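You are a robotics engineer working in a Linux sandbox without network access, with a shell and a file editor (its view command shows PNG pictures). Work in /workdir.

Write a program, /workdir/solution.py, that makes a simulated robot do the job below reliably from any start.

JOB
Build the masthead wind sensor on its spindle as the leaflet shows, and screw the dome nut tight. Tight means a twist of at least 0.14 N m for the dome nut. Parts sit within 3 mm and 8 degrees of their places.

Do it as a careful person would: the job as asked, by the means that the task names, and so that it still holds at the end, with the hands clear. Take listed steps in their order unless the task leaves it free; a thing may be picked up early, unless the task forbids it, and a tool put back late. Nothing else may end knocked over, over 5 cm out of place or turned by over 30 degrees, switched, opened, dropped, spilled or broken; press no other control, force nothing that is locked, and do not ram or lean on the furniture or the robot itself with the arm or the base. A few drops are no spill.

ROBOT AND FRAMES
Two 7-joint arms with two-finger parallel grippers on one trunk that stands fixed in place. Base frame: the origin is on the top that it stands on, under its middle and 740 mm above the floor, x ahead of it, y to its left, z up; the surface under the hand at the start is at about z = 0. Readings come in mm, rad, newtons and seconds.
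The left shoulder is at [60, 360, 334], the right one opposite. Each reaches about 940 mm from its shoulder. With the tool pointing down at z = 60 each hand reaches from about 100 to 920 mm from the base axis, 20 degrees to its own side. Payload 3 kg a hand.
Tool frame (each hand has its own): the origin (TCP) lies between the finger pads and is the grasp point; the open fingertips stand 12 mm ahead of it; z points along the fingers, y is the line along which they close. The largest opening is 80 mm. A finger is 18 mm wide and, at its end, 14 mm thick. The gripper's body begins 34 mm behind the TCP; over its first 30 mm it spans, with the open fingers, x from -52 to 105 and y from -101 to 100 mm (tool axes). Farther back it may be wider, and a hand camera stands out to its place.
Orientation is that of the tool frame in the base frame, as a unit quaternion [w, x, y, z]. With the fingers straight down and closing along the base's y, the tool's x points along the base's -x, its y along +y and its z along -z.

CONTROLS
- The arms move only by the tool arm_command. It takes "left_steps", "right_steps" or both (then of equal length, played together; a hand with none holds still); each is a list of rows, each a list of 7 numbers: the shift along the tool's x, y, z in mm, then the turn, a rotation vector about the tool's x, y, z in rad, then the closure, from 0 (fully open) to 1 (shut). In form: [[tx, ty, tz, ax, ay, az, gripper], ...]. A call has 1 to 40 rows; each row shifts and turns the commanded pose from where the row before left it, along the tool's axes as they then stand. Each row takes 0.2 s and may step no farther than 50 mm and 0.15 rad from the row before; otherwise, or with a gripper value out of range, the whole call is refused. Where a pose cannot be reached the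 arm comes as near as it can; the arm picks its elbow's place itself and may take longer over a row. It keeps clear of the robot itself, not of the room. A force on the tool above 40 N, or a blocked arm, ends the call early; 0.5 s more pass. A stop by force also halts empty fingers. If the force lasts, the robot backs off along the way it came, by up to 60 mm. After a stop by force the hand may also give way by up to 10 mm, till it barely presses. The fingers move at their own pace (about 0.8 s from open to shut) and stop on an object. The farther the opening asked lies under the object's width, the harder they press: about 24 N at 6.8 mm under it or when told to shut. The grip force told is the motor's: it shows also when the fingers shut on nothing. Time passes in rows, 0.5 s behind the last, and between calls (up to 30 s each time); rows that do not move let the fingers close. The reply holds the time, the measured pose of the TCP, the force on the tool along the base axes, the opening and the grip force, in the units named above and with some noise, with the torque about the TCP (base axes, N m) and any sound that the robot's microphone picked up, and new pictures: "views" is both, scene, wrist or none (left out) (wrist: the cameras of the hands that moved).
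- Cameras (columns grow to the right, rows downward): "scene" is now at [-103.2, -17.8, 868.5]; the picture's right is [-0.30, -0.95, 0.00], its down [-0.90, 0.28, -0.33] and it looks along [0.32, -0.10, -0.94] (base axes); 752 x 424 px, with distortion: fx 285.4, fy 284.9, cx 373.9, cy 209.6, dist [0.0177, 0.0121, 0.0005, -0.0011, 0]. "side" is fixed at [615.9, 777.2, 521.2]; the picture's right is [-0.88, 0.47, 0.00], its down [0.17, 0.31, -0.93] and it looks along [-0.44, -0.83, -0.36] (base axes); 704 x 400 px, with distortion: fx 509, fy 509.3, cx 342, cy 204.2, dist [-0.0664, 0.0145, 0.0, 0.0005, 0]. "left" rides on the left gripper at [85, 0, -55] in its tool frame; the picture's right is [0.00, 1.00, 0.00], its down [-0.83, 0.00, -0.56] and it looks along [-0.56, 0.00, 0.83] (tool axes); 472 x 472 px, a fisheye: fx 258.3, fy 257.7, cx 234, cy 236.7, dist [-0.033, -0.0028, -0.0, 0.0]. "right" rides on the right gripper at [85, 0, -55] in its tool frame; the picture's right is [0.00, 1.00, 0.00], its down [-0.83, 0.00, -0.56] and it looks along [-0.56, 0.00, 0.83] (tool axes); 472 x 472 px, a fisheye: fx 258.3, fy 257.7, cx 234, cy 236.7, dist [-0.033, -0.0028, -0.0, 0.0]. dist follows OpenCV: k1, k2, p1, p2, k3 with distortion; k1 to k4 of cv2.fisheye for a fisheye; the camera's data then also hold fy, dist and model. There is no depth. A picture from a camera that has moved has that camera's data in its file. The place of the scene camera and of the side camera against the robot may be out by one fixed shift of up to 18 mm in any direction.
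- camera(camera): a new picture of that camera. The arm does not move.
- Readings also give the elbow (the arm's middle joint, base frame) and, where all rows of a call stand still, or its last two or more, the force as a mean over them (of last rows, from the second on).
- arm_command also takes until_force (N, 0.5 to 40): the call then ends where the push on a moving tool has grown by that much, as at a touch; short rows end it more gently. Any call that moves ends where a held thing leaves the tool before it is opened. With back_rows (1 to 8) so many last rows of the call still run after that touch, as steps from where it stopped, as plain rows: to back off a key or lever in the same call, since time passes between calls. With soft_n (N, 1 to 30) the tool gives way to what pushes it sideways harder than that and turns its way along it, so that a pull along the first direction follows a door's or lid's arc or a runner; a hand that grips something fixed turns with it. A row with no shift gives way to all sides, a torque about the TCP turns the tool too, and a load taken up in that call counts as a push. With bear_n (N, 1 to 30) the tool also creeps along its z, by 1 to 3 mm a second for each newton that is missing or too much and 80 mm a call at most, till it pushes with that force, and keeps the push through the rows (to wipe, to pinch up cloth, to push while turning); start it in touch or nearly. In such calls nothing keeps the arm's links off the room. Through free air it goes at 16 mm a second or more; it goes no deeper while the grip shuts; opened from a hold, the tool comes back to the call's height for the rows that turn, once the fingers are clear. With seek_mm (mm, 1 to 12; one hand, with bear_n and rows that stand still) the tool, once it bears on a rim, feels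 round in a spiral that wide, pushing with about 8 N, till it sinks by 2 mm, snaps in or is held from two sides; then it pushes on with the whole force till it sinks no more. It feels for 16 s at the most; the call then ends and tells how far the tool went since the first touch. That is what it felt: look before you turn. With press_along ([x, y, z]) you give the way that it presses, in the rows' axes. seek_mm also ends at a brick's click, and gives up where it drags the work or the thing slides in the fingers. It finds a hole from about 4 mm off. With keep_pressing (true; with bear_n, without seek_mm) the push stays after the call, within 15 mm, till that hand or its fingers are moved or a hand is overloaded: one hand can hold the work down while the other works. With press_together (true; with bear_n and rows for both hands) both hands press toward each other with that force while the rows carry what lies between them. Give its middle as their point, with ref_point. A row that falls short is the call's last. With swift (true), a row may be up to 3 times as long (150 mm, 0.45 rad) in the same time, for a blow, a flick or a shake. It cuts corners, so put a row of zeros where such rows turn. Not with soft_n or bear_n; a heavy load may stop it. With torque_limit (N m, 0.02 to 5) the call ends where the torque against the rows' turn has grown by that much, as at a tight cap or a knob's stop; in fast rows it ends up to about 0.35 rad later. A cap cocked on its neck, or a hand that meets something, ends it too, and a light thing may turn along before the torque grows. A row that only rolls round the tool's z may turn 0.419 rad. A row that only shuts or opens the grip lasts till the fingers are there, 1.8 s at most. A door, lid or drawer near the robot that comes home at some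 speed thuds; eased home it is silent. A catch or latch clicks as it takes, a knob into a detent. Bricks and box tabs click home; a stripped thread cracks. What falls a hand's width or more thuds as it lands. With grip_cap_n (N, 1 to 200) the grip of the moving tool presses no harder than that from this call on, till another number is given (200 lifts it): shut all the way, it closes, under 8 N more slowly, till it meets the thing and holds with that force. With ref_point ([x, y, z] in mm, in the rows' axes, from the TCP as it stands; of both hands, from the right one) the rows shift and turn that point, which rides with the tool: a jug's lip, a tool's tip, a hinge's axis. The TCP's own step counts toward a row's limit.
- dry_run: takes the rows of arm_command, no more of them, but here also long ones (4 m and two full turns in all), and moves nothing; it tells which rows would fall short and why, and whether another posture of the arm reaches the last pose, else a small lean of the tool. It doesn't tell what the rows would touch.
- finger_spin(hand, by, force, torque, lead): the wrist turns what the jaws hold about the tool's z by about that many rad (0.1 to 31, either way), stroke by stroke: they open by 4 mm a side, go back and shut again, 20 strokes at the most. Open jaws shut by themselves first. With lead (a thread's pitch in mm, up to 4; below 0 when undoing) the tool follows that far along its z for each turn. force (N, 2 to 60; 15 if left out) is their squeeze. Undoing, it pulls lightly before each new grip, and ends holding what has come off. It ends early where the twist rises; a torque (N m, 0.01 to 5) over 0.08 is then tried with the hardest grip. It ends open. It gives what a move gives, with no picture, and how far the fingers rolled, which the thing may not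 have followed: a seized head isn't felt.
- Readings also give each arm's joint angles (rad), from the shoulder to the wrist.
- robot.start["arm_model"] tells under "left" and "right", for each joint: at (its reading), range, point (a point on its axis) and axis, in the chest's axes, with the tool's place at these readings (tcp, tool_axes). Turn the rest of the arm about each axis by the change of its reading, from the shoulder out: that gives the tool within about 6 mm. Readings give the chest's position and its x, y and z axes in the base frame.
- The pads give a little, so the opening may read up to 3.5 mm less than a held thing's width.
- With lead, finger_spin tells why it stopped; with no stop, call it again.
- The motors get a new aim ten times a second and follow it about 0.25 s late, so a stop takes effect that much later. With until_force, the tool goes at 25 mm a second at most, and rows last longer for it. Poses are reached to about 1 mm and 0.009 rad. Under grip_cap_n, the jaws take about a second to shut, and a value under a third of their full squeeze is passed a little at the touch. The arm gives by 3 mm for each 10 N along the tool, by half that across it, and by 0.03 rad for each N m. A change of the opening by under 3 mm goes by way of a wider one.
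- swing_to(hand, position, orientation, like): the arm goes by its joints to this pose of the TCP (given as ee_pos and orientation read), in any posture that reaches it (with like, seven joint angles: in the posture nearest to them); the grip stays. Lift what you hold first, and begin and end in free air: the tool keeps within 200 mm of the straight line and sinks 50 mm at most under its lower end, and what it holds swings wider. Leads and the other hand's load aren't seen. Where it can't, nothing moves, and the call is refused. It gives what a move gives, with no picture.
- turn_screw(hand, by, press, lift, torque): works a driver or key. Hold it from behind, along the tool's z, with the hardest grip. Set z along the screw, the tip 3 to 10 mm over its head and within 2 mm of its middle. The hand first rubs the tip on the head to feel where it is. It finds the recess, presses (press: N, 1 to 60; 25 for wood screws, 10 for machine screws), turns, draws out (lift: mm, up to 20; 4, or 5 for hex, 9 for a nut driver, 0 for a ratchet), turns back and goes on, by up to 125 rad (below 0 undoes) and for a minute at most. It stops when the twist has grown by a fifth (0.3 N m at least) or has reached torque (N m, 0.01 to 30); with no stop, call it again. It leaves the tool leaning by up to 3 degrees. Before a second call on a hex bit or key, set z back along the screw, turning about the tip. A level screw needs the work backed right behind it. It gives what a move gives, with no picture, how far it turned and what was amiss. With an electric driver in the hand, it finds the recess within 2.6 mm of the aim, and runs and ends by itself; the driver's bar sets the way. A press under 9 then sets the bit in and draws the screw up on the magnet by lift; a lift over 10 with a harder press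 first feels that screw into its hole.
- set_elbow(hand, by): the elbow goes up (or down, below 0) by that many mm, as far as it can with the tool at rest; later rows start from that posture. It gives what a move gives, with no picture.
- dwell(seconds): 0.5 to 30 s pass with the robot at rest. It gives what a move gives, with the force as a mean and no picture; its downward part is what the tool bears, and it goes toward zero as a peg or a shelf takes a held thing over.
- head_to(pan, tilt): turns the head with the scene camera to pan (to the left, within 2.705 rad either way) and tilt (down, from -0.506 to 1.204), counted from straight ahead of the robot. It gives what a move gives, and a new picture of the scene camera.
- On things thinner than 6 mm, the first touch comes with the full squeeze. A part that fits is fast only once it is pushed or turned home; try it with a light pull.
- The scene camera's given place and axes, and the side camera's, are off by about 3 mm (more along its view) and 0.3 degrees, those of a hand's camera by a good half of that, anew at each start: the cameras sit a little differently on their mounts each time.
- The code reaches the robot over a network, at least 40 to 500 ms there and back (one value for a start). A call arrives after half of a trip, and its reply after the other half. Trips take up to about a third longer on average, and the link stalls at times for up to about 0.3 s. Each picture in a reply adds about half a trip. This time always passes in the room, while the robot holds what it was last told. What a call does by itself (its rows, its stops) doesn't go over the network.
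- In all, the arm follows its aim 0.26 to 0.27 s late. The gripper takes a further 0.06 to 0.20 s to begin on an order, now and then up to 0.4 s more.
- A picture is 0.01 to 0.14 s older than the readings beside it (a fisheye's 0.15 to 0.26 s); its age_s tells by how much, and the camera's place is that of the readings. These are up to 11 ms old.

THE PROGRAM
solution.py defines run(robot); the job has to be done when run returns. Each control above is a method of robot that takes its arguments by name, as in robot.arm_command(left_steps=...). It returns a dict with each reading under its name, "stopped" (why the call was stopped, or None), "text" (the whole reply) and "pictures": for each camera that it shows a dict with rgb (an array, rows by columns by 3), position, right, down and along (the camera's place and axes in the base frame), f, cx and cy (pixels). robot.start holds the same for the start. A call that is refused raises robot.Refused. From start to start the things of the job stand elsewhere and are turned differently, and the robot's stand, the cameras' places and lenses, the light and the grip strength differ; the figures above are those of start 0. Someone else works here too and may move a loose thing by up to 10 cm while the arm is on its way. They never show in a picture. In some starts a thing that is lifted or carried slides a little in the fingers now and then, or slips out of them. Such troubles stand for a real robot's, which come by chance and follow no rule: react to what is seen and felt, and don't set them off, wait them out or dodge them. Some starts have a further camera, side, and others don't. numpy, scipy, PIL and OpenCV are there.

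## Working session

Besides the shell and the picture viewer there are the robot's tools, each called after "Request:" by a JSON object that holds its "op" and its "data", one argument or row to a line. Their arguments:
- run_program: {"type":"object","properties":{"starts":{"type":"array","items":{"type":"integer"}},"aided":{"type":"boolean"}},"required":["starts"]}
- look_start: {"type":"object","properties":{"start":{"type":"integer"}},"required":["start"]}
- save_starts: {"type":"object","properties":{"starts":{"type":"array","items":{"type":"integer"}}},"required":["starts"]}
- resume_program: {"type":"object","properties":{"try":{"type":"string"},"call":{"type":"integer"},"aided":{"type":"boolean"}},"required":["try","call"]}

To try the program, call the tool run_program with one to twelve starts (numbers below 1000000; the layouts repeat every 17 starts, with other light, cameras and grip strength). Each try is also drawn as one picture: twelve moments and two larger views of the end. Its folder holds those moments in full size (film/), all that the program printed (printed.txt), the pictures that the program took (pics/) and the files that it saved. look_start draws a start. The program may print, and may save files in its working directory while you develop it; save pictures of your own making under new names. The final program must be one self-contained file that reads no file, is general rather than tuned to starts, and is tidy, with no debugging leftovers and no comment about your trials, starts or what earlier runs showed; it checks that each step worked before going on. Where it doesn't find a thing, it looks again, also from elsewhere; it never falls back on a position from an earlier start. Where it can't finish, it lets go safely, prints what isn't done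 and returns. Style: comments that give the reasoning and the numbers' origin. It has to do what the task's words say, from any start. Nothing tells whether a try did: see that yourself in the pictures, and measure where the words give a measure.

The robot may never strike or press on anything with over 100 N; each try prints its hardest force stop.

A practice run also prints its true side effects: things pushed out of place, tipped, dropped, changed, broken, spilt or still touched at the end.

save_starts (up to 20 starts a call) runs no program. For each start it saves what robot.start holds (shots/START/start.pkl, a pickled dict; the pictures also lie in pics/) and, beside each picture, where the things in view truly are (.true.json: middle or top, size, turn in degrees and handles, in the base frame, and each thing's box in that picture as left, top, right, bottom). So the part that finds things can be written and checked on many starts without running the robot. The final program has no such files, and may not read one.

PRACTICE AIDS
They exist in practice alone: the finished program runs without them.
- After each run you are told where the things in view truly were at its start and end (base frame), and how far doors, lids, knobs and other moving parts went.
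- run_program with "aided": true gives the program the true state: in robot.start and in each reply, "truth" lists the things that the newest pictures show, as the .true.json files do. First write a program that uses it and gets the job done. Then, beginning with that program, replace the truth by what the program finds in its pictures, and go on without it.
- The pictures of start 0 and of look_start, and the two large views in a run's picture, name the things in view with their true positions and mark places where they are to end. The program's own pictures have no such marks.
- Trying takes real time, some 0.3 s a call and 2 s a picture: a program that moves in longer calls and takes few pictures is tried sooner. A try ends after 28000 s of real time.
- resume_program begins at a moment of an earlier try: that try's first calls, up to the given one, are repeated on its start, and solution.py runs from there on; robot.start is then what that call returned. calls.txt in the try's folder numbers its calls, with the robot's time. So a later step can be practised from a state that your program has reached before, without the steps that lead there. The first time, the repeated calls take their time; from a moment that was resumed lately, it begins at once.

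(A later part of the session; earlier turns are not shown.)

```bash
cd /workdir; cat src/d_arm.py
```

```text
# ---------------------------------------------------------------------------------------------
# The arms: kinematics, what they must keep clear of, and ways from pose to pose
# ---------------------------------------------------------------------------------------------
# Balls round a gripper (tool frame x, y, z, radius), for its distance from the other arm.
HAND_BALLS = np.array([(0, y, -72, 46) for y in (-75, -25, 25, 75)] + [(0, y, -12, 30) for y in (-45, 0, 45)]
                      + [(90, 0, -68, 26), (45, 0, -85, 20), (-36, 0, -62, 30), (0, 70, -125, 30), (0, -70, -125, 30)], float)
# Elbow-up postures to start the search from; the left arm is the right one's mirror image.
SEEDS = np.array([[*upper, roll, 1.2, spin] for roll, spin in ((0, -0.8), (1.3, -2.3), (-1.3, 0.8)) for upper in (
    (0.5, 0.2, 0.2, 2.3), (1.3, 0.6, -0.8, 2.3), (-0.3, 0.6, 1.0, 2.3), (-0.6, -0.8, 1.5, 2.5), (1.8, -0.8, -1.5, 2.5))])

REST = np.array([-0.65, -0.25, 0., 2.3, 0., 1.1, 0.])       # turned out over its own end of the bench
CRUISE = 32.        # mm: in free air a hand stays over the tallest part, wherever that may have been moved to


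class Arm:
    def __init__(self, name, model, chest):
        self.name, self.side = name, 1 if name == 'left' else -1
        self.at, (self.lo, self.hi) = np.array(model['at']), np.array(model['range']).T
        self.point, self.axis = apply(chest, model['point']), unit(np.array(model['axis']) @ chest[:3, :3].T)
        self.tool = chest @ pose(np.array(model['tool_axes']).T, model['tcp'])
        self.skew = np.cross(np.eye(3), self.axis[:, None])
        # Balls round the links (joint, middle, radius). The forearm's last stretch is cranked inward.
        P, A, tcp, z = self.point, self.axis, self.tool[:3, 3], self.tool[:3, 2]
        up, fore, crank = unit(P[2] - P[1]), A[4] * np.sign(A[4] @ (P[4] - P[3])), -self.side * A[5]
        balls = [(0, P[1] + 60 * A[1], 72), (0, P[1] - 60 * A[1], 72), (1, P[1] + 110 * up, 66), (1, P[1] + 200 * up, 66),
                 (2, P[1] + 265 * up, 66), (2, P[3] + 55 * A[3], 62), (2, P[3] - 55 * A[3], 62), (3, P[4] - 325 * fore, 66),
                 (4, P[4] - 260 * fore, 62), (4, P[4] - 200 * fore + 15 * crank, 62), (4, P[4] - 140 * fore + 65 * crank, 48),
                 (4, P[4] - 70 * fore + 85 * crank, 45), (4, P[4] + 75 * crank, 60), (5, P[4], 60),
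                 (5, tcp - 207 * z, 52), (5, tcp - 250 * z, 54), (6, tcp - 160 * z, 48)]
        self.link_balls = len(balls)
        balls += [(6, apply(self.tool, b[:3]), b[3]) for b in HAND_BALLS]
        self.ball_joint, self.ball_middle, self.radius = [np.array(c) for c in zip(*balls)]
        self.closure = 0.
        self.seat = np.zeros(6)                             # how its camera's seat differs from the nominal one
        self.part, self.held, self.width = None, None, 0.   # what it holds, that thing's pose in the tool, its width
        self.exit = None                                    # the pose to back out to from a tight place
        self.claim = None                                   # postures that the other arm must leave room for
        self.shunned = []                                   # postures that the robot refused to swing to

    def frames(self, q):
        d = (np.atleast_2d(q) - self.at)[..., None, None]
        R = np.eye(3) + np.sin(d) * self.skew + (1 - np.cos(d)) * (self.skew @ self.skew)
        F = np.zeros(R.shape[:2] + (4, 4))
        F[..., :3, :3], F[..., :3, 3], F[..., 3, 3] = R, self.point - (R @ self.point[..., None])[..., 0], 1
        for j in range(1, 7):
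            F[:, j] = F[:, j - 1] @ F[:, j]
        return F

    def fk(self, q):
        return self.frames(q)[:, 6] @ self.tool

    def balls(self, q):
        F = self.frames(q)[:, self.ball_joint]
        return (F[..., :3, :3] @ self.ball_middle[..., None])[..., 0] + F[..., :3, 3]

    def gap_to(self, middles, radius, parked=False):
        """The least distance of each set of balls from this arm, as it stands or is about to move."""
        return np.min([(norm(middles[:, :, None] - own, axis=-1) - radius[:, None] - self.radius).min((1, 2))
                       for own in self.balls(REST if parked else self.q if self.claim is None else self.claim)], 0)

    def gap_beside(self, path, other_q):
        """Like gap_to along a path, for hands that are meant to meet: they count only at its end."""
        gaps = norm(self.balls(path)[:, :, None] - self.other.balls(other_q), axis=-1) - self.radius[:, None] - self.other.radius
        gaps[:-1, self.link_balls - 1:, self.link_balls - 1:] = np.inf
        return min(gaps.min() - 5, gaps[-1].min() - 20)

    def slack(self, q):
        return np.minimum(q - self.lo, self.hi - q).min(-1)

    def ik(self, T, q, rounds, shun_limits=0.):
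        """Damped least squares, many poses at once. Without shun_limits it moves the joints least,
        as the robot does in rows. 300 mm weigh as much as 1 rad."""
        q, T = np.array(np.atleast_2d(q), float), T.reshape(-1, 4, 4)
        for it in range(rounds + 1):
            F = self.frames(q)
            now = F[:, 6] @ self.tool
            e = np.c_[(T[:, :3, 3] - now[:, :3, 3]) / 300, rotvec(T[:, :3, :3] @ now[:, :3, :3].transpose(0, 2, 1))]
            miss = norm(e, axis=1)
            if it == rounds or (miss.max() < 1e-4 and not shun_limits):
                return q, miss
            axis = (F[..., :3, :3] @ self.axis[..., None])[..., 0]
            point = (F[..., :3, :3] @ self.point[..., None])[..., 0] + F[..., :3, 3]
            J = np.concatenate([np.cross(axis, now[:, None, :3, 3] - point) / 300, axis], 2)
            e *= np.minimum(1, 0.5 / (miss + 1e-9))[:, None]
            push = shun_limits * (it < rounds - 4) * (np.exp((self.lo - q) / 0.25) - np.exp((q - self.hi) / 0.25))
            free = np.ones_like(q)
            for _ in range(2):          # a second time without the joints that press on their stops
                Jf = J * free[..., None]
                Jt = Jf.transpose(0, 2, 1)
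                dq = free * push + (Jf @ np.linalg.solve(Jt @ Jf + 1e-3 * np.eye(6), e[..., None] - Jt @ push[..., None]))[..., 0]
                free = free * ~(((q >= self.hi) & (dq > 0)) | ((q <= self.lo) & (dq < 0)))
                if free.all():
                    break
            q = np.clip(q + dq * np.minimum(1, 0.5 / (np.abs(dq).max(1) + 1e-9))[:, None], self.lo, self.hi)

    def follow(self, q, poses):
        """The postures that straight rows through these poses lead to; None if they can't be followed."""
        out, T = [q], self.fk(q)[0]
        for goal in poses:
            w, d = rotvec(T[:3, :3].T @ goal[:3, :3]), goal[:3, 3] - T[:3, 3]
            n = int(max(norm(d) / 12, norm(w) / 0.07)) + 1
            for a in np.arange(1, n + 1) / n:
                (q,), miss = self.ik(pose(T[:3, :3] @ rot(w * a), T[:3, 3] + a * d), out[-1], 4)
                if miss[0] > 3e-3 or self.slack(q) < 0.04 or np.abs(q - out[-1]).max() > 0.35:
                    return None
                out.append(q)
            T = goal
        return np.array(out)


class Room:
    """Named clouds of points, each with the margin that is to be kept from it."""

    def __init__(self):
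        self.things, self.merged = {}, {}

    def put(self, name, points, margin):
        self.things[name], self.merged = (np.asarray(points, float), margin), {}

    def forget(self, name):
        self.things.pop(name, None)
        self.merged = {}

    def cloud(self, skip=()):
        if skip not in self.merged:
            use = [thing for name, thing in self.things.items() if name not in skip]
            points = np.vstack([p for p, _ in use])
            self.merged[skip] = points, np.concatenate([np.full(len(p), float(m)) for p, m in use]), cKDTree(points)
        return self.merged[skip]

    def hand_gap(self, T, opening, skip=(), far=12., floor=0.):
        """How far a gripper at each of these poses is from breaking a margin (mm, at most `far`)."""
        (points, margins, _), (mid, half), T = self.cloud(skip), hand_boxes(opening), T.reshape(-1, 4, 4)
        corners = (mid[:, None] + half[:, None] * CORNERS).reshape(-1, 3)
        height = T[:, 2, :3] @ corners.T + T[:, 2, 3:] - floor
        # The fingertips are meant to come close to the bench; the rest keeps 3 mm off.
        gap = np.where(corners[:, 2] > -10, 8 * height - 4, height - 3).min(1, initial=far)
        centre = T[:, :3, 3] - 70 * T[:, :3, 2]
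        for first in range(0, len(T), 100):
            c = centre[first:first + 100]
            i, j = np.nonzero((c * c).sum(1)[:, None] + (points * points).sum(1) - 2 * c @ points.T < (135 + far + margins) ** 2)
            i += first
            local = np.einsum('nk,nkj->nj', points[j] - T[i, :3, 3], T[i, :3, :3]).astype(np.float32)
            least = np.full(len(i), 1e3, np.float32)
            for m, h in zip(mid.astype(np.float32), half.astype(np.float32)):
                x, y, z = (np.abs(local - m) - h).T
                outside = np.sqrt(np.maximum(x, 0) ** 2 + np.maximum(y, 0) ** 2 + np.maximum(z, 0) ** 2)
                least = np.minimum(least, outside + np.minimum(np.maximum(np.maximum(x, y), z), 0))
            np.minimum.at(gap, i, least - margins[j])
        return gap

    def ball_gap(self, middles, radius, skip=()):
        _, margins, tree = self.cloud(skip)
        d, j = tree.query(middles.reshape(-1, 3), distance_upper_bound=140)
        d = (d - np.append(margins, 0)[j]).reshape(middles.shape[:-1])
        return (np.minimum(d, middles[..., 2]) - radius).min(-1)


class Setback(Exception):
    """A step didn't go as planned; the caller looks again and tries anew."""


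class Mover:
    def __init__(self, robot):
        self.robot, self.room, self.random = robot, Room(), np.random.default_rng(0)
        chest = pose(np.array(robot.start['chest axes']).T, robot.start['chest position'])
        self.arms = self.left, self.right = [Arm(n, robot.start['arm_model'][n], chest) for n in ('left', 'right')]
        self.left.other, self.right.other = self.right, self.left
        self.note(robot.start, *self.arms)
        # The robot's own fixed parts: the camera stand between the arms, its head, the arms' feet.
        # The robot itself lets no hand come nearer to a foot than about 24 mm.
        self.room.put('stand', np.vstack([tube_cloud((0, 0, 0), (0, 0, 66), 49, 8), tube_cloud((0, 0, 66), (0, 0, 90), 34, 10),
                                          box_cloud((-118, 72), (-26, 26), (90, 107), 7), tube_cloud((-5, 0, 107), (-140, 0, 800), 20, 14)]), 3.5)
        self.room.put('head', tube_cloud((-90, 0, 780), (-90, 0, 1000), 130, 40), 20)
        for name, y in (('left foot', 360), ('right foot', -360)):
            self.room.put(name, np.vstack([tube_cloud((60, y, 0), (60, y, 140), 76, 14), tube_cloud((60, y, 140), (60, y, 230), 58, 16),
                                           box_cloud((-95, 60), (y - 96, y + 96), (0, 60), 20)]), 24)

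    def note(self, reply, *unsure):
        """Take in a reply's readings. Rows go on from the commanded pose (`aim`), not from the
        measured one (`T`); where the robot chose its own end, the measured pose stands in for it."""
        for arm in self.arms:
            if arm.name + '_ee_pos' in reply:
                w, x, y, z = reply[arm.name + '_orientation']
                arm.T = pose(Rotation.from_quat([x, y, z, w]).as_matrix(), reply[arm.name + '_ee_pos'])
                arm.q, arm.opening = np.array(reply[arm.name + '_joint angles']), reply[arm.name + '_opening']
                arm.torque = np.array(reply[arm.name + '_torque'])
                arm.force = np.array(reply[arm.name + '_force'])  #D
                if arm in unsure:
                    arm.aim = arm.T
        return reply

    def pictures(self, *arms):
        """A picture is up to 0.26 s old, so the arms rest first; their readings then place the cameras."""
        self.note(self.robot.dwell(seconds=0.5))
        grippers = [(a.T, a.opening) for a in self.arms]
        links = [ball for a in self.arms for ball in zip(a.balls(a.q)[0, :a.link_balls], a.radius)]
        return [View(self.robot.camera(camera=a.name)['pictures'][a.name], a.T @ CAMERA, a.seat, grippers, links) for a in arms]

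    # -- clearance ----------------------------------------------------------------------------
    def arm_gap(self, arm, q, parked=False):
        """The least distance of the links from the room, the arm's own shoulder and the other arm
        (as it stands, or as it would stand if parked)."""
        C, r, n = arm.balls(q), arm.radius, arm.link_balls
        gaps = [self.room.ball_gap(C[:, 2:8], r[2:8] + 6, (arm.name + ' foot',)), self.room.ball_gap(C[:, 8:n], r[8:n] + 3),
                (norm(C[:, 12:, None] - C[:, None, :4], axis=-1) - r[12:, None] - r[:4]).min((1, 2)) - 10,
                # Nothing is known of the room beyond the bench, so the arm stays over it.
                (np.minimum(np.minimum(C[..., 0] + 330, 800 - C[..., 0]), 860 - np.abs(C[..., 1])) - r).min(1),
                arm.other.gap_to(C, r, parked) - 15]
        return np.min(gaps + [100 * norm(np.atleast_2d(q) - bad, axis=1) - 25 for bad in arm.shunned], 0)

    def gap(self, arm, q):
        T = arm.fk(q)
        gap = np.minimum(self.arm_gap(arm, q), self.room.hand_gap(T, arm.opening, floor=CRUISE))
        if arm.part:
            load = apply(arm.held, arm.part.shape.cloud[::2]) @ T[:, :3, :3].transpose(0, 2, 1) + T[:, None, :3, 3]
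            gap = np.min([gap, self.room.ball_gap(load, 3.), load[..., 2].min(1) - CRUISE, arm.other.gap_to(load[:, ::4], np.zeros(1))], 0)
        return gap

    def postures(self, arm, T, parked=False):
        """For each pose the best posture and its cost (infinite where there is none): near the
        present one, off the joints' stops, well clear of things, the elbow high and the wrist bent."""
        _, first, again = np.unique(np.round(T.reshape(-1, 16), 2) + 0., axis=0, return_index=True, return_inverse=True)
        # Few poses get more seeds: in a tight spot, the elbow's place decides.
        T, more = T.reshape(-1, 4, 4)[first], np.tile(SEEDS, (min(4, 30 // len(first)), 1))
        seeds = np.vstack([arm.q, SEEDS, np.clip(more + self.random.normal(0, 0.5, more.shape), arm.lo, arm.hi)])
        q, miss = arm.ik(np.repeat(T, len(seeds), 0), np.tile(seeds, (len(T), 1)), 28, 0.4)
        slack, cost = arm.slack(q), np.full(len(q), np.inf)
        ok = np.flatnonzero((miss < 2e-3) & (slack > 0.08) & (q[:, 3] > 0.7))      # not stretched straight
        if len(ok):
            gap, elbow = self.arm_gap(arm, q[ok], parked), arm.balls(q[ok])[:, 5:7, 2].mean(1)
            cost[ok] = np.where(gap > 3, 0.25 * np.abs(q[ok] - arm.q).max(1) + 4 * np.maximum(0, 0.4 - slack[ok])
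                                + np.maximum(0, 30 - gap) / 30 + np.maximum(0, 560 - elbow) / 250 + np.clip(0.4 - q[ok, 5], 0, 0.6), np.inf)
        best = (cost.reshape(len(T), -1).argmin(1) + len(seeds) * np.arange(len(T)))[again.ravel()]
        return q[best], cost[best]

    # -- ways through free air ----------------------------------------------------------------
    def clear_along(self, arm, q, ends):
        """A way keeps 10 mm beyond all margins, save near an end that is tighter than that itself."""
        for part in (q[2::5], q):       # a quick look first
            if len(part):
                p = arm.fk(part)[:, :3, 3]
                need = np.min([np.minimum(10, gap - 1 + 0.1 * norm(p - end, axis=1)) for end, gap in ends], 0)
                if (self.gap(arm, part) < need).any():
                    return False
        return True

    def route(self, arm, goal):
        """The shortest chain of straight joint moves to the goal, checked lazily. Ways over the two
        ends are tried first, then ever more random postures near those already known."""
        ends = [(arm.fk(q)[0, :3, 3], self.gap(arm, q)[0]) for q in (arm.q, goal)]
        nodes, known = [arm.q, goal], {}
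        for attempt in range(5):
            if attempt == 1:
                for q in (arm.q, goal):
                    T = arm.fk(q)[0]
                    away = np.array([G for d in (60, 140, 240, 340) for G in (shift(0, 0, d) @ T, T @ shift(0, 0, -d))])
                    found, miss = arm.ik(away, np.tile(q, (len(away), 1)), 15, 0.2)
                    nodes += list(found[(miss < 1e-2) & (arm.slack(found) > 0.08)])
            elif attempt > 1:
                a, b = np.array(nodes)[self.random.integers(len(nodes), size=(2, 60 * attempt))]
                q = a + (b - a) * self.random.random((len(a), 1)) + self.random.normal(0, 0.12 * attempt, a.shape)
                q = np.clip(q, arm.lo + 0.15, arm.hi - 0.15)
                nodes += list(q[(self.gap(arm, q) > 10) & (arm.fk(q)[:, 2, 2] < 0.3)][:12 * attempt])
            Q = np.array(nodes)
            P = arm.fk(Q)[:, :3, 3]
            cost = norm(Q[:, None] - Q, axis=2) + norm(P[:, None] - P, axis=2) / 150 + 0.3
            for _ in range(40 * attempt + 1):
                heap, done = [(0., [0])], set()
                while heap and heap[0][1][-1] != 1:
                    c, path = heapq.heappop(heap)
                    if path[-1] not in done:
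                        done.add(path[-1])
                        for j in set(range(len(Q))) - done:
                            if known.get(frozenset((path[-1], j)), True):
                                heapq.heappush(heap, (c + cost[path[-1], j], path + [j]))
                if not heap:
                    break
                path = heap[0][1]
                for i, j in zip(path, path[1:]):
                    if frozenset((i, j)) not in known:
                        steps = np.linspace(Q[i], Q[j], int(np.abs(Q[j] - Q[i]).max() / 0.035) + 2)
                        known[frozenset((i, j))] = self.clear_along(arm, steps, ends)
                    if not known[frozenset((i, j))]:
                        break
                else:
                    return Q[path]
        return None

    def swing(self, arm, q, T, halvings=3):
        """False if the robot refuses. With a nearly straight wrist it finds only short ways."""
        x, y, z, w = Rotation.from_matrix(T[:3, :3]).as_quat()
        try:
            reply = self.robot.swing_to(hand=arm.name, position=T[:3, 3].tolist(), orientation=[w, x, y, z], like=q.tolist())
        except self.robot.Refused:
            print('REFUSED', arm.name, halvings, arm.q, q, arm.other.q)  #D
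            if not halvings:
                arm.shunned.append(q)
                return False
            half = (arm.q + q) / 2
            return self.swing(arm, half, arm.fk(half)[0], halvings - 1) and self.swing(arm, q, T, halvings - 1)
        arm.aim = T
        self.note(reply, *(self.arms if reply['stopped'] else ()))
        self.feel(arm)
        if reply['stopped']:
            raise Setback(reply['stopped'])
        return True

    def travel(self, arm, q, T):
        """Go to pose T in posture q; False if no way is found. Swings are kept short (1.2 rad), so
        that the robot's own way is the one that was checked."""
        for _ in range(3):
            path = self.route(arm, q) if self.arm_gap(arm, q)[0] > 0 else None
            if path is None:
                break
            stops = [s for a, b in zip(path, path[1:]) for s in np.linspace(a, b, int(np.abs(b - a).max() / 1.2) + 2)[1:]]
            if all(self.swing(arm, s, arm.fk(s)[0]) for s in stops[:-1]) and self.swing(arm, q, T):
                return True
        return False

    def go_to_best(self, arm, poses, costs):
        """Travel to the best of these poses that can be reached; False if there is none."""
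        order = np.argsort(costs, kind='stable')
        for first in range(0, min(len(order), 400), 20):
            batch = order[first:first + 20]
            q, cost = self.postures(arm, poses[batch])
            if any(np.isfinite(cost[i]) and self.travel(arm, q[i], poses[batch[i]]) for i in np.argsort(cost + costs[batch])[:4]):
                return True
        return False

    def park(self, arm):
        """If the other arm bars the way, that one goes first."""
        def rest(a):
            return np.abs(a.q - REST).max() < 0.3 or self.travel(a, REST, a.fk(REST)[0])
        if not (rest(arm) or (rest(arm.other) and rest(arm))):
            raise Setback(f'no way to park the {arm.name} arm')

    # -- rows ---------------------------------------------------------------------------------
    def feel(self, arm):
        """The pads give by up to 3.5 mm; jaws that have closed farther have lost what they held."""
        if arm.part and arm.opening < arm.width - 4.5:
            part, arm.part = arm.part, None
            part.T, part.sure = arm.T @ arm.held, False
            raise Setback(f'the {part.name} slipped out of the fingers')

    def command(self, arm, rows, **options):
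        """True if the rows ran to their end."""
        for first in range(0, len(rows), 40):
            reply = self.robot.arm_command(**{arm.name + '_steps': rows[first:first + 40]}, views='none', **options)
            self.note(reply, *([arm] if reply['stopped'] else []))
            self.feel(arm)
            if reply['stopped']:
                return False
        return True

    def move(self, arm, goal, step=20., spin=0.14, **options):
        w, d = rotvec(arm.aim[:3, :3].T @ goal[:3, :3]), goal[:3, 3] - arm.aim[:3, 3]
        n = int(max(norm(d) / step, norm(w) / spin)) + 1
        rows = [[*((arm.aim[:3, :3] @ rot(w * i / n)).T @ d / n).tolist(), *(w / n).tolist(), arm.closure] for i in range(n)]
        arm.aim = goal
        return self.command(arm, rows, **options)

    def glide(self, arm, goal, **options):
        """A straight move that is to meet nothing."""
        if not self.move(arm, goal, **options) or apart(arm.T, goal)[0] > 4:
            arm.aim = arm.T
            raise Setback(f'the {arm.name} hand was held up on its way')

    def grip(self, arm, opening):
        closure = float(np.clip(1 - opening / 80, 0, 1))
        if closure != arm.closure:
            arm.closure = closure
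            self.command(arm, [[0.] * 6 + [closure]])
```

```bash
cd /workdir; cat src/f_hands.py src/g_carry.py
```

```text
# ---------------------------------------------------------------------------------------------
# Grasps, and plans for taking a part up and bringing it somewhere
# ---------------------------------------------------------------------------------------------
HOVER = 45.          # mm over a grasp: the part is then in the middle of the hand's picture
PLAY = 5.            # mm between each open finger and the part; a part's place is known to about 1 mm
SQUEEZE = 2.         # mm by which a margin may be broken, slowly and by feel, where nothing else will do
SHOVE = 60.          # mm that a part is pushed: more than the fingers need beside it
STANDOFF = 170.      # mm that a hand backs away from a hand-over before it may swing freely



class Grasp(collections.namedtuple('Grasp', 'T width cost final skew', defaults=[0])):
    """T is the tool's pose in the part's frame. A part can be mounted only from a `final` grasp.
    With `skew` the fingers come down at a slant to a bar, and turn it by so many degrees as they shut."""

    @property
    def opening(self):
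        return self.width / np.cos(rad(self.skew)) + 24 * abs(np.tan(rad(self.skew))) + 2 * PLAY


# One end of a carry: the arm holds the part, which is at pose T. It comes straight from, and goes
# back to, the place in free air that the shift `away` leads to; there it has posture q.
Station = collections.namedtuple('Station', 'cost arm grasp T away q')
# Where the two stations are of different arms, the part changes hands at the meeting.
Plan = collections.namedtuple('Plan', 'pick setting meeting')


def fingertip_depth(lean):
    """The fingers end 12 mm ahead of the TCP and are 18 mm wide."""
    return 12 * abs(np.cos(rad(lean))) + 9 * abs(np.sin(rad(lean)))


def astride(x, tips, lean, flip, roll=0):
    """The fingers on both sides of a part's bar at x, down to the height `tips`."""
    height = tips + fingertip_depth(lean)
    return about((0, 0, 3.6), turn(EX, roll)) @ shift(x + (height - 3.6) * np.tan(rad(lean)), 0, height) @ turn(EY, lean) @ turn(EZ, flip) @ DOWN


def grasp_choices(kind):
    flips = (0, 180)
    if kind == 'cup arm':
        # It is mounted from above by its bar. It lies with that side sideways, so one hand takes it
        # across the cup's rim and passes it to the other.
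        def rim(side, height, roll, lean, flip):
            return shift(*CUP_MIDDLE) @ turn(EX, -90 * side) @ turn(EZ, roll) @ up(height) @ turn(EY, lean) @ turn(EZ, flip) @ DOWN

        # Where there is no room beside the cup, it is taken end to end and moved first.
        def lengthwise(z, lean, flip):
            rest = RESTS[kind][0]
            middle, rear = apply(rest, [CUP_MIDDLE, (-4.4, 3.6, z)])[:, :2]
            front = middle + CUP_RADIUS * unit(middle - rear)
            T = shift(*(front + rear) / 2, 1.5 + fingertip_depth(lean)) @ turn(EZ, heading(front - rear) + 90) @ turn(EY, lean) @ turn(EZ, flip) @ DOWN
            return Grasp(inv(rest) @ T, norm(front - rear), 2 + abs(lean) / 40, False)
        return ([lengthwise(z, lean, flip) for z in (4, -14) for lean in (0, 18, -18) for flip in flips]
                + [Grasp(astride(10, 1, lean, flip), 7.4, abs(lean) / 30, True) for lean in (0, -10, -20) for flip in flips]
                + [Grasp(rim(side, 2.5 if side > 0 else 1 + fingertip_depth(lean), roll, lean, flip), 2 * CUP_RADIUS, abs(roll) / 40 + abs(lean - 14) / 60, False)
                   for side in (1, -1) for roll in (0, 15, -15, 30, -30, 45, -45) for lean in (0, 14, 28) for flip in flips])
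    if kind == 'nose weight':
        # By the bar close to the peg, the fingertips just over the hub's deck; else by the round weight.
        return ([Grasp(astride(x, 1, lean, flip), 8., abs(lean) / 30 + flip / 400 + (14 - x) / 8, True)
                 for x in (14, 10) for lean in (0, 12, 25, -10, -20) for flip in flips]
                + [Grasp(about((14, 0, 3.6), turn(RESTS[kind][0][2, :3], skew)) @ astride(14, -2, lean - 16.5, flip), 8., 2 + abs(skew) / 20, False, skew)
                   for skew in (25, -25, 50, -50) for lean in (0, 13, -13, 25, -25) for flip in flips]
                + [Grasp(astride(37, -2, lean, flip, roll), 14.5, 1 + abs(lean) / 40, False)
                   for roll in range(0, 360, 30) for lean in (0, 15, 30, 45, -20) for flip in flips]
                + [Grasp(astride(16, 0.6, lean, flip, roll), 7.2, 1 + abs(lean) / 40, False)
                   for roll in (90, -90, 70, -70, 110, -110) for lean in (0, -15, -30) for flip in flips])
    if kind == 'tail fin':
        # Astride the bar, as near to the peg as the rack allows; by the blade if the arms get no nearer.
        return ([Grasp(astride(x, -5, lean, flip), 8., abs(lean) / 30 + flip / 400 + (x - 25) / 30, True)
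                 for x in (25, 40, 55) for lean in (0, 12, 24, -12) for flip in flips]
                + [Grasp(astride(90, 0, lean, flip), 2.4, 3 + abs(lean) / 40, True) for lean in (0, 20, 40) for flip in flips]
                + [Grasp(astride(x, 0.6, lean, flip, roll), 7., abs(lean) / 40, False)
                   for x in (25, 58) for roll in (90, -90) for lean in (0, 15, -15) for flip in flips])
    # Round parts are held across their drum. The two lowest sit so far down the spindle that it
    # would meet the palm; leaning by 42 degrees lets it pass between the palm and the camera. The
    # nut is held high, so that the fingers stay over the cups while they turn it.
    drum = SHAPES[kind].solids[0].corners
    best = {'cup hub': 0, 'dome nut': 0}.get(kind, 42)
    holds = [(lean, 6.5 if kind == 'dome nut' and lean == 0 else 1.8) for lean in (0, 20, 35, 42, 58, -25, -42, -58, 90, -90, 122, -122, 138, -138, 180)]
    grasps = []
    for lean, tips in holds + [(-30, 5.), (-33, 8.)] + [(lean, 8.) for lean in (35, 42, 50) if kind in SOCKETS]:
        depth = tips + fingertip_depth(lean)
        height = depth if abs(lean) <= 90 else drum[:, 2].max() - depth
        final = lean == 0 if kind == 'dome nut' else best * 0.8 <= lean < 60
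        cost = min(abs(lean - best) / 40, 0.6) + 0.7 * (tips == 8)
        grasps += [Grasp(turn(EZ, a) @ up(height) @ DOWN @ turn(EY, lean), 2 * drum[:, 0].max(), cost, final) for a in range(0, 360, 10)]
    return grasps


@functools.cache
def grasps_of(kind):
    """The choices in which the opened hand stays clear of the part itself."""
    room, high = Room(), up(1000)
    room.put(kind, apply(high, SHAPES[kind].cloud), 1.5)
    return [g for g in grasp_choices(kind) if room.hand_gap(high @ g.T, g.opening, far=1.)[0] > 0]


def hands_fit(giver, taker, margin=4.):
    """Whether the taker's hand stays clear of the giver's, open or shut, as it comes in along its
    fingers and the giver then leaves along its own."""
    room, high = Room(), up(1000)
    room.put('hand', apply(high @ giver.T, np.vstack([box_cloud(*np.c_[m - h, m + h], 5) for opening in (giver.width, giver.opening)
                                                      for m, h in zip(*hand_boxes(opening))])), margin)
    coming = [taker.T @ up(-d) for d in (0, 12, 25, 50)]
    leaving = [shift(*giver.T[:3, 2] * d) @ taker.T for d in (0, 12, 25, 50)]
    return all(room.hand_gap(high @ np.array(T), opening, far=1.).min() > 0
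               for T, opening in ((leaving, taker.width), (coming, taker.opening)))


class Planner(Watcher):
    def __init__(self, robot):
        super().__init__(robot)
        self.reserved = {}      # for each hub, the points that its arms will take up

    def stroke(self, arm, q, *poses):
        """The postures along straight rows from posture q through the poses, if they are clear."""
        path = arm.follow(q, poses)
        return path if path is not None and self.arm_gap(arm, path, True).min() > 0 else None

    def stations(self, part, grasps, places, rise=None, touched=None, arms=None):
        """The ways to hold the part at these places, which are (pose, cost); the cheapest first. With
        `rise` the hand comes straight down by so many mm; on the bench it may also come along its
        fingers. `touched` names a thing that the fingertips come close to."""
        ways = [(g, T, cost, (rise or HOVER) * EZ) for g in grasps for T, cost in places if (T @ g.T)[2, 2] < -0.5]
        if rise is None and part.kind != 'tail fin':
            ways += [(g, T, cost + 0.5, -HOVER * (T @ g.T)[:3, 2]) for g, T, cost, _ in ways if (T @ g.T)[2, 2] > -0.95]
        tools, away = np.array([T @ g.T for g, T, *_ in ways]).reshape(-1, 4, 4), np.array([shift(*way[3]) for way in ways]).reshape(-1, 4, 4)
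        gap = np.full(len(ways), 8.)
        for opening in {g.opening for g in grasps}:
            i = [k for k, way in enumerate(ways) if way[0].opening == opening]
            for share in np.linspace(0, 1, int((rise or HOVER) / 15) + 1):
                moved = (np.eye(4) + share * (away[i] - np.eye(4))) @ tools[i]
                gap[i] = np.minimum(gap[i], self.room.hand_gap(moved, opening, (part.name, touched), 8.))
                i = [k for k in i if gap[k] > -SQUEEZE]
        free, found = np.flatnonzero(gap > -SQUEEZE), []
        for arm in (arms or self.arms) if len(free) else ():
            for k, q, cost in zip(free, *self.postures(arm, away[free] @ tools[free], True)):
                grasp, T, extra, _ = ways[k]
                tight, across = (8 - gap[k]) / 8 + 1.5 * max(0, -gap[k]), max(0, -arm.side * T[1, 3]) / 300
                found.append(Station(cost + extra + grasp.cost + tight + across, arm, grasp, T, away[k], q))
        return sorted((s for s in found if np.isfinite(s.cost)), key=lambda s: s.cost)

    def works(self, station):
        return self.stroke(station.arm, station.q, station.T @ station.grasp.T) is not None

    def carry(self, picks, settings):
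        """The best pick and setting that one hand can do in one grasp."""
        pairs = [(p, s) for p in picks for s in settings if p.arm is s.arm and p.grasp is s.grasp]
        pairs.sort(key=lambda pair: pair[0].cost + pair[1].cost + 0.15 * np.abs(pair[0].q - pair[1].q).max())
        return next((Plan(*pair, None) for pair in pairs[:40] if self.works(pair[0]) and self.works(pair[1])), None)

    def meeting(self, giver, given, taker, taken):
        """Where in the air the part can change hands: the giver's station, and the taker's posture
        at its standoff. The hands come from their own sides and, as far as they can, from above."""
        left, right = [g.T[:3, 2] for g in ((given, taken) if giver is self.left else (taken, given))]
        y = unit(right - left)
        z = unit(-left - right) if angle(left, right) < 170 else unit(np.cross(y, given.T[:3, 1]))
        upright = pose([np.cross(y, z), y, z]) @ shift(*-given.T[:3, 3])
        wishes = self.random.uniform((200, -200, 150, -35, -80, -50), (480, 200, 300, 35, 30, 50), (400, 6))
        poses = np.array([shift(*w[:3]) @ turn(EZ, w[5]) @ turn(EX, w[3]) @ turn(EY, w[4]) @ upright for w in wishes])
        for grasp in (given, taken):
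            for back in (0, STANDOFF / 2, STANDOFF):
                poses = poses[self.room.hand_gap(poses @ grasp.T @ up(-back), 60, far=21., floor=CRUISE) > 20]
        for batch in np.array_split(poses, len(poses) // 40 + 1)[:4] if len(poses) else ():
            (q1, cost1), (q2, cost2) = self.postures(giver, batch @ given.T, True), self.postures(taker, batch @ taken.T, True)
            cost = cost1 + cost2 + batch[:, 2, 3] / 150     # low, in case it should fall
            for k in [k for k in np.argsort(cost)[:8] if np.isfinite(cost[k])]:
                out = self.stroke(giver, q1[k], batch[k] @ given.T @ up(-STANDOFF))
                back = self.stroke(taker, q2[k], batch[k] @ taken.T @ up(-STANDOFF))
                if out is not None and back is not None and min(giver.gap_beside(out, q2[k]), taker.gap_beside(back, q1[k])) > 0:
                    return Station(cost[k], giver, given, batch[k], np.eye(4), q1[k]), back[-1]
        return None

    def relay(self, picks, settings):
        """The best pick and setting by different hands, and their meeting."""
        pairs, fits, failed = [], {}, 0
        for arm in self.arms:
            pairs += [(p, s) for p in [p for p in picks if p.arm is arm and not p.grasp.skew][:40] for s in [s for s in settings if s.arm is not arm][:150]]
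        for pick, setting in sorted(pairs, key=lambda pair: pair[0].cost + pair[1].cost):
            key = id(pick.grasp), id(setting.grasp)
            if key not in fits:
                fits[key] = hands_fit(pick.grasp, setting.grasp)
            if fits[key] and failed < 6 and self.works(pick) and self.works(setting):
                meeting = self.meeting(pick.arm, pick.grasp, setting.arm, setting.grasp)
                if meeting:
                    return Plan(pick, setting, meeting)
                failed += 1
        return None

    def spare_places(self, part, rests):
        """(pose, cost) for laying the part down out of the way, within easy reach. The open fingers
        need room from everything; the hand's body, 103 mm to each side, only from what is tall."""
        spots = np.array([(x, y, 10.) for x in range(260, 561, 30) for y in range(-420, 421, 30)])
        points, _, tree = self.room.cloud((part.name,))
        tall = np.vstack([points[points[:, 2] > 35], *self.reserved.values()])
        room, headroom = tree.query(spots)[0], cKDTree(tall[:, :2]).query(spots[:, :2])[0]
        cost = np.maximum(0, 90 - room) / 25 + np.maximum(0, 140 - headroom) / 25 + norm(spots - (360, 0, 10), axis=1) / 200
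        spots, cost, places = spots[room > 55], cost[room > 55], []
        for _ in range(min(4, len(spots))):
            k = cost.argmin()
            places += [(shift(*spots[k, :2], 0) @ turn(EZ, a) @ rest, cost[k] + extra) for rest, extra in rests for a in range(0, 360, 60)]
            cost = cost + 5 * (norm(spots - spots[k], axis=1) < 100)
        return places

    def plan_shove(self, part):
        """Where no grasp fits, the fingertips can still push the part toward open bench.
        Returns the station behind the part and the shift of the push, or None."""
        cloud, middle = apply(part.T, part.shape.cloud), part.middle * (1, 1, 0)
        _, margins, tree = self.room.cloud((part.name,))

        def room(points):
            d, j = tree.query(points)
            return (d - margins[j]).min()
        starts = []
        for a in range(0, 360, 15):
            frame = shift(*middle) @ turn(EZ, a)
            if all(room(cloud + d * frame[:3, 0]) > min(room(cloud), 1) - 1 for d in (8, 20, 40, SHOVE)):
                local = apply(inv(frame), cloud)
                behind = local[np.abs(local[:, 1]) < 24, 0].min() - 17
                cost = max(0, 110 - room(middle[None] + SHOVE * frame[:3, 0] + 20 * EZ)) / 12
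                starts += [(frame @ shift(behind, 0, h), cost + h / 5) for h in (0, 5)]      # on the bench, or on the base plate
        # Pushing with the back of a finger, the hand has to start 8 mm farther off.
        holds = [Grasp(shift(-8 * (abs(a) > 45), 0, 1.5 + fingertip_depth(lean)) @ turn(EZ, a) @ turn(EY, lean) @ turn(EZ, flip) @ DOWN, 0., abs(a) / 60 + abs(lean) / 60, False)
                 for a in (0, 25, -25, 90) for lean in (0, 25, -25) for flip in (0, 180)]
        for start in self.stations(part, holds, starts, HOVER)[:30]:
            push, tool = shift(*start.T[:3, 0] * (SHOVE + 8)), start.T @ start.grasp.T
            way = [up(h) @ shift(*push[:3, 3] * share) @ tool for share, h in ((0, 0), (0.3, 0), (0.6, 0), (1, 0), (1, HOVER / 2), (1, HOVER))]
            if self.room.hand_gap(np.array(way), 2 * PLAY, (part.name,)).min() > -SQUEEZE and self.stroke(start.arm, start.q, *way) is not None:
                return start, push
        return None
# ---------------------------------------------------------------------------------------------
# Taking parts up, passing them from hand to hand, and laying them down
# ---------------------------------------------------------------------------------------------
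GUARD = 8.          # N: ends a move that should meet nothing, far above the force's noise of 0.5 N
BAR = 10.           # mm: what is held narrower than this is held by flat sides
SEEN = 0.4          # the edge score of a thing in a close picture: 0.55 and more if it is there, under 0.3 if not


def squared(held):
    """Flat pads turn a bar square to themselves and take it into their middle."""
    face = max((s * held[:3, k] for k in (1, 2) for s in (1, -1)), key=lambda v: v[1])
    held = swivel(face, EY) @ held
    return shift(0, -apply(held, (0, 0, 3.6))[1], 0) @ held


class Handler(Planner):
    def reach(self, arm, q, T):
        if not self.travel(arm, q, T):
            raise Setback(f'no free way for the {arm.name} arm')

    def back_out(self, arm):
        self.glide(arm, arm.exit, step=15)
        arm.exit = None

    def shut_on(self, arm, part, T, grasp):
        """Close the fingers on the part, which is at pose T, and check that they have it."""
        self.grip(arm, 0)
        print('shut', arm.name, part.name, arm.opening, grasp.width, grasp.skew)  #D
        # The pads give by up to 3.5 mm. Shutting at a slant, they may catch the thick part next to the bar.
        if not grasp.width - 3.5 < arm.opening < grasp.width + (10 if grasp.skew else 2):
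            self.grip(arm, grasp.opening)
            raise Setback(f'the fingers did not close on the {part.name} as planned')
        arm.part, arm.held, arm.width = part, squared(inv(arm.T) @ T) if grasp.width < BAR else inv(arm.T) @ T, arm.opening
        self.set_part(part, None)

    def let_go(self, arm):
        part, arm.part = arm.part, None
        self.set_part(part, arm.T @ arm.held)
        self.grip(arm, arm.width + 2 * PLAY)

    def measure_held(self, arm, views):
        """Fit the held part anew; returns by how much it was off (mm, degrees). The pads keep it
        in the middle, but it can slide along them and pivot between them."""
        shape, T, blockers, axes = arm.part.shape, arm.T @ arm.held, self.blockers(), arm.T[:3, :3]
        sigma = (3, 0.01, 3, 0.01, 8, 0.01) if arm.width < BAR else (3, 1, 3, 3, 8, 3)
        found, score = fit(shape, T, views, sigma, COARSE + FINE, blockers, axes=axes)
        if score < 0.6 or apart(T, found, shape.mid)[0] > 2:
            slid = [arm.T @ shift(x, 0, z) @ turn(EY, a) @ arm.held for a in (0, 15, -15, 35, -35) for x, z in ((0, 0), (6, 0), (-6, 0), (0, 6))]
            other, its_score = best_fit(shape, slid, views, sigma, blockers, axes=axes)
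            if evidence(shape, other, views, blockers) > 1.1 * evidence(shape, found, views, blockers):
                found, score = other, its_score
        print('held', arm.part.name, len(views), diff(inv(arm.T) @ found, arm.held), round(score, 2)); snap(self, 'held', views, [(shape, found)])  #D
        if score < SEEN:
            raise Setback(f'the {arm.part.name} is not seen in the hand')
        arm.held = inv(arm.T) @ found
        return apart(T, found, shape.mid)

    def take(self, part, pick):
        arm, grasp = pick.arm, pick.grasp
        self.park(arm.other)
        self.grip(arm, grasp.opening)
        self.reach(arm, pick.q, pick.away @ pick.T @ grasp.T)
        # The part may have been moved since it was last seen; and only from here is it seen exactly.
        part.sure, views = False, self.pictures(arm)
        T, score = fit(part.shape, part.T, views, (4, 4, 0.5, 2, 2, 6), COARSE + FINE, self.blockers(part))
        print('hover', part.name, arm.name, diff(T, part.T), round(score, 2)); snap(self, 'hover', views, [(part.shape, T)])  #D
        if score < SEEN + 0.05 or apart(T, part.T, part.shape.mid)[0] > 5:
            raise Setback(f'the {part.name} is not where it was')
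        self.set_part(part, T)
        # The fit mustn't take the fingertips into the bench.
        goal = up(max(0, (pick.T @ grasp.T)[2, 3] - (T @ grasp.T)[2, 3])) @ T @ grasp.T
        arm.exit = pick.away @ goal
        self.glide(arm, arm.exit)
        self.move(arm, goal, step=5, until_force=6)
        if apart(arm.T, goal)[0] > 2.5:
            arm.shunned.append(pick.q)
            raise Setback(f'the hand was held up on its way to the {part.name}')
        self.shut_on(arm, part, about(goal[:3, 3], turn(EZ, grasp.skew)) @ T, grasp)

    def hand_over(self, part, station, standoff, grasp):
        giver, taker = station.arm, station.arm.other
        self.reach(giver, station.q, station.T @ station.grasp.T)
        self.grip(taker, grasp.opening)
        self.room.put(part.name, apply(giver.T @ giver.held, part.shape.cloud), 10)
        self.reach(taker, standoff, station.T @ grasp.T @ up(-STANDOFF))
        taker.exit = taker.aim
        self.glide(taker, giver.T @ giver.held @ grasp.T @ up(-45), until_force=GUARD)
        self.measure_held(giver, self.pictures(giver, taker))
        if not hands_fit(station.grasp._replace(T=inv(giver.held)), grasp, 1.):
            raise Setback(f'the {part.name} sits too badly in the fingers to be passed on')
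        self.glide(taker, giver.T @ giver.held @ grasp.T @ up(-35), until_force=GUARD)
        if not self.move(taker, giver.T @ giver.held @ grasp.T, step=5, until_force=4):
            raise Setback('the hands met on their way to each other')
        self.feel(giver)
        self.shut_on(taker, part, giver.T @ giver.held, grasp)
        giver.part, giver.exit, taker.exit = None, giver.aim @ up(-STANDOFF), None
        self.grip(giver, giver.width + 2 * PLAY)
        self.back_out(giver)

    def fetch(self, part, plan):
        """Bring the part into the hand and the grasp in which it is to be set down."""
        self.take(part, plan.pick)
        self.back_out(plan.pick.arm)
        if plan.meeting:
            self.hand_over(part, *plan.meeting, plan.setting.grasp)

    def set_down(self, setting):
        arm, part = setting.arm, setting.arm.part
        self.park(arm.other)
        self.reach(arm, setting.q, setting.away @ setting.T @ setting.grasp.T)
        arm.exit = arm.aim
        lowest = apply(arm.aim @ arm.held, part.shape.corners)[:, 2].min()
        self.move(arm, up(-lowest - 2) @ arm.aim, step=5, until_force=3)
        self.let_go(arm)
        part.sure = False
        self.back_out(arm)

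    def lay_down(self, arm):
        """Free the hand on open bench: in the way the part usually lies, or else as it hangs."""
        part, grasp = arm.part, Grasp(inv(arm.held), arm.width, 0., False)
        self.room.forget(part.name)
        rests = [(rest, k / 2) for k, rest in enumerate(RESTS[part.kind]) if (part.kind, k) != ('tail fin', 0)]
        rests.append((lying(part.shape, pose((DOWN @ arm.held)[:3, :3])), 2))
        for height in (0, 4, 10):       # where it has slid, the fingertips may stand out beyond it
            settings = self.stations(part, [grasp], self.spare_places(part, [(up(height) @ T, c) for T, c in rests]), HOVER, arms=[arm])
            for setting in filter(self.works, settings[:10]):
                return self.set_down(setting)
        raise Setback(f'no place to lay the {part.name} down')

    def shove(self, part, start, push):
        arm, tool = start.arm, start.T @ start.grasp.T
        self.park(arm.other)
        self.grip(arm, 2 * PLAY)
        self.reach(arm, start.q, start.away @ tool)
        arm.exit, part.sure = arm.aim, False
        self.move(arm, tool, step=5, until_force=5)
        if apart(arm.T, tool)[0] > 2.5:
            arm.shunned.append(start.q)
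            raise Setback(f'the fingers did not get behind the {part.name}')
        self.move(arm, push @ tool, step=5, until_force=8)
        self.set_part(part, shift(*(arm.T - tool)[:2, 3], 0) @ part.T)
        arm.exit = start.away @ arm.aim
        self.back_out(arm)

    def locate(self, part):
        """Look for the part round where it was last known, and then over the whole bench."""
        if part.T is not None:
            self.set_part(part, laid_flat(part.kind, part.T) if part.middle[2] > 45 else part.T)
        if part.T is None or not self.inspect(part):
            self.search(self.loose_parts())
            if part.T is None or not self.inspect(part):
                raise Setback(f'the {part.name} is not to be found')
        return True
```

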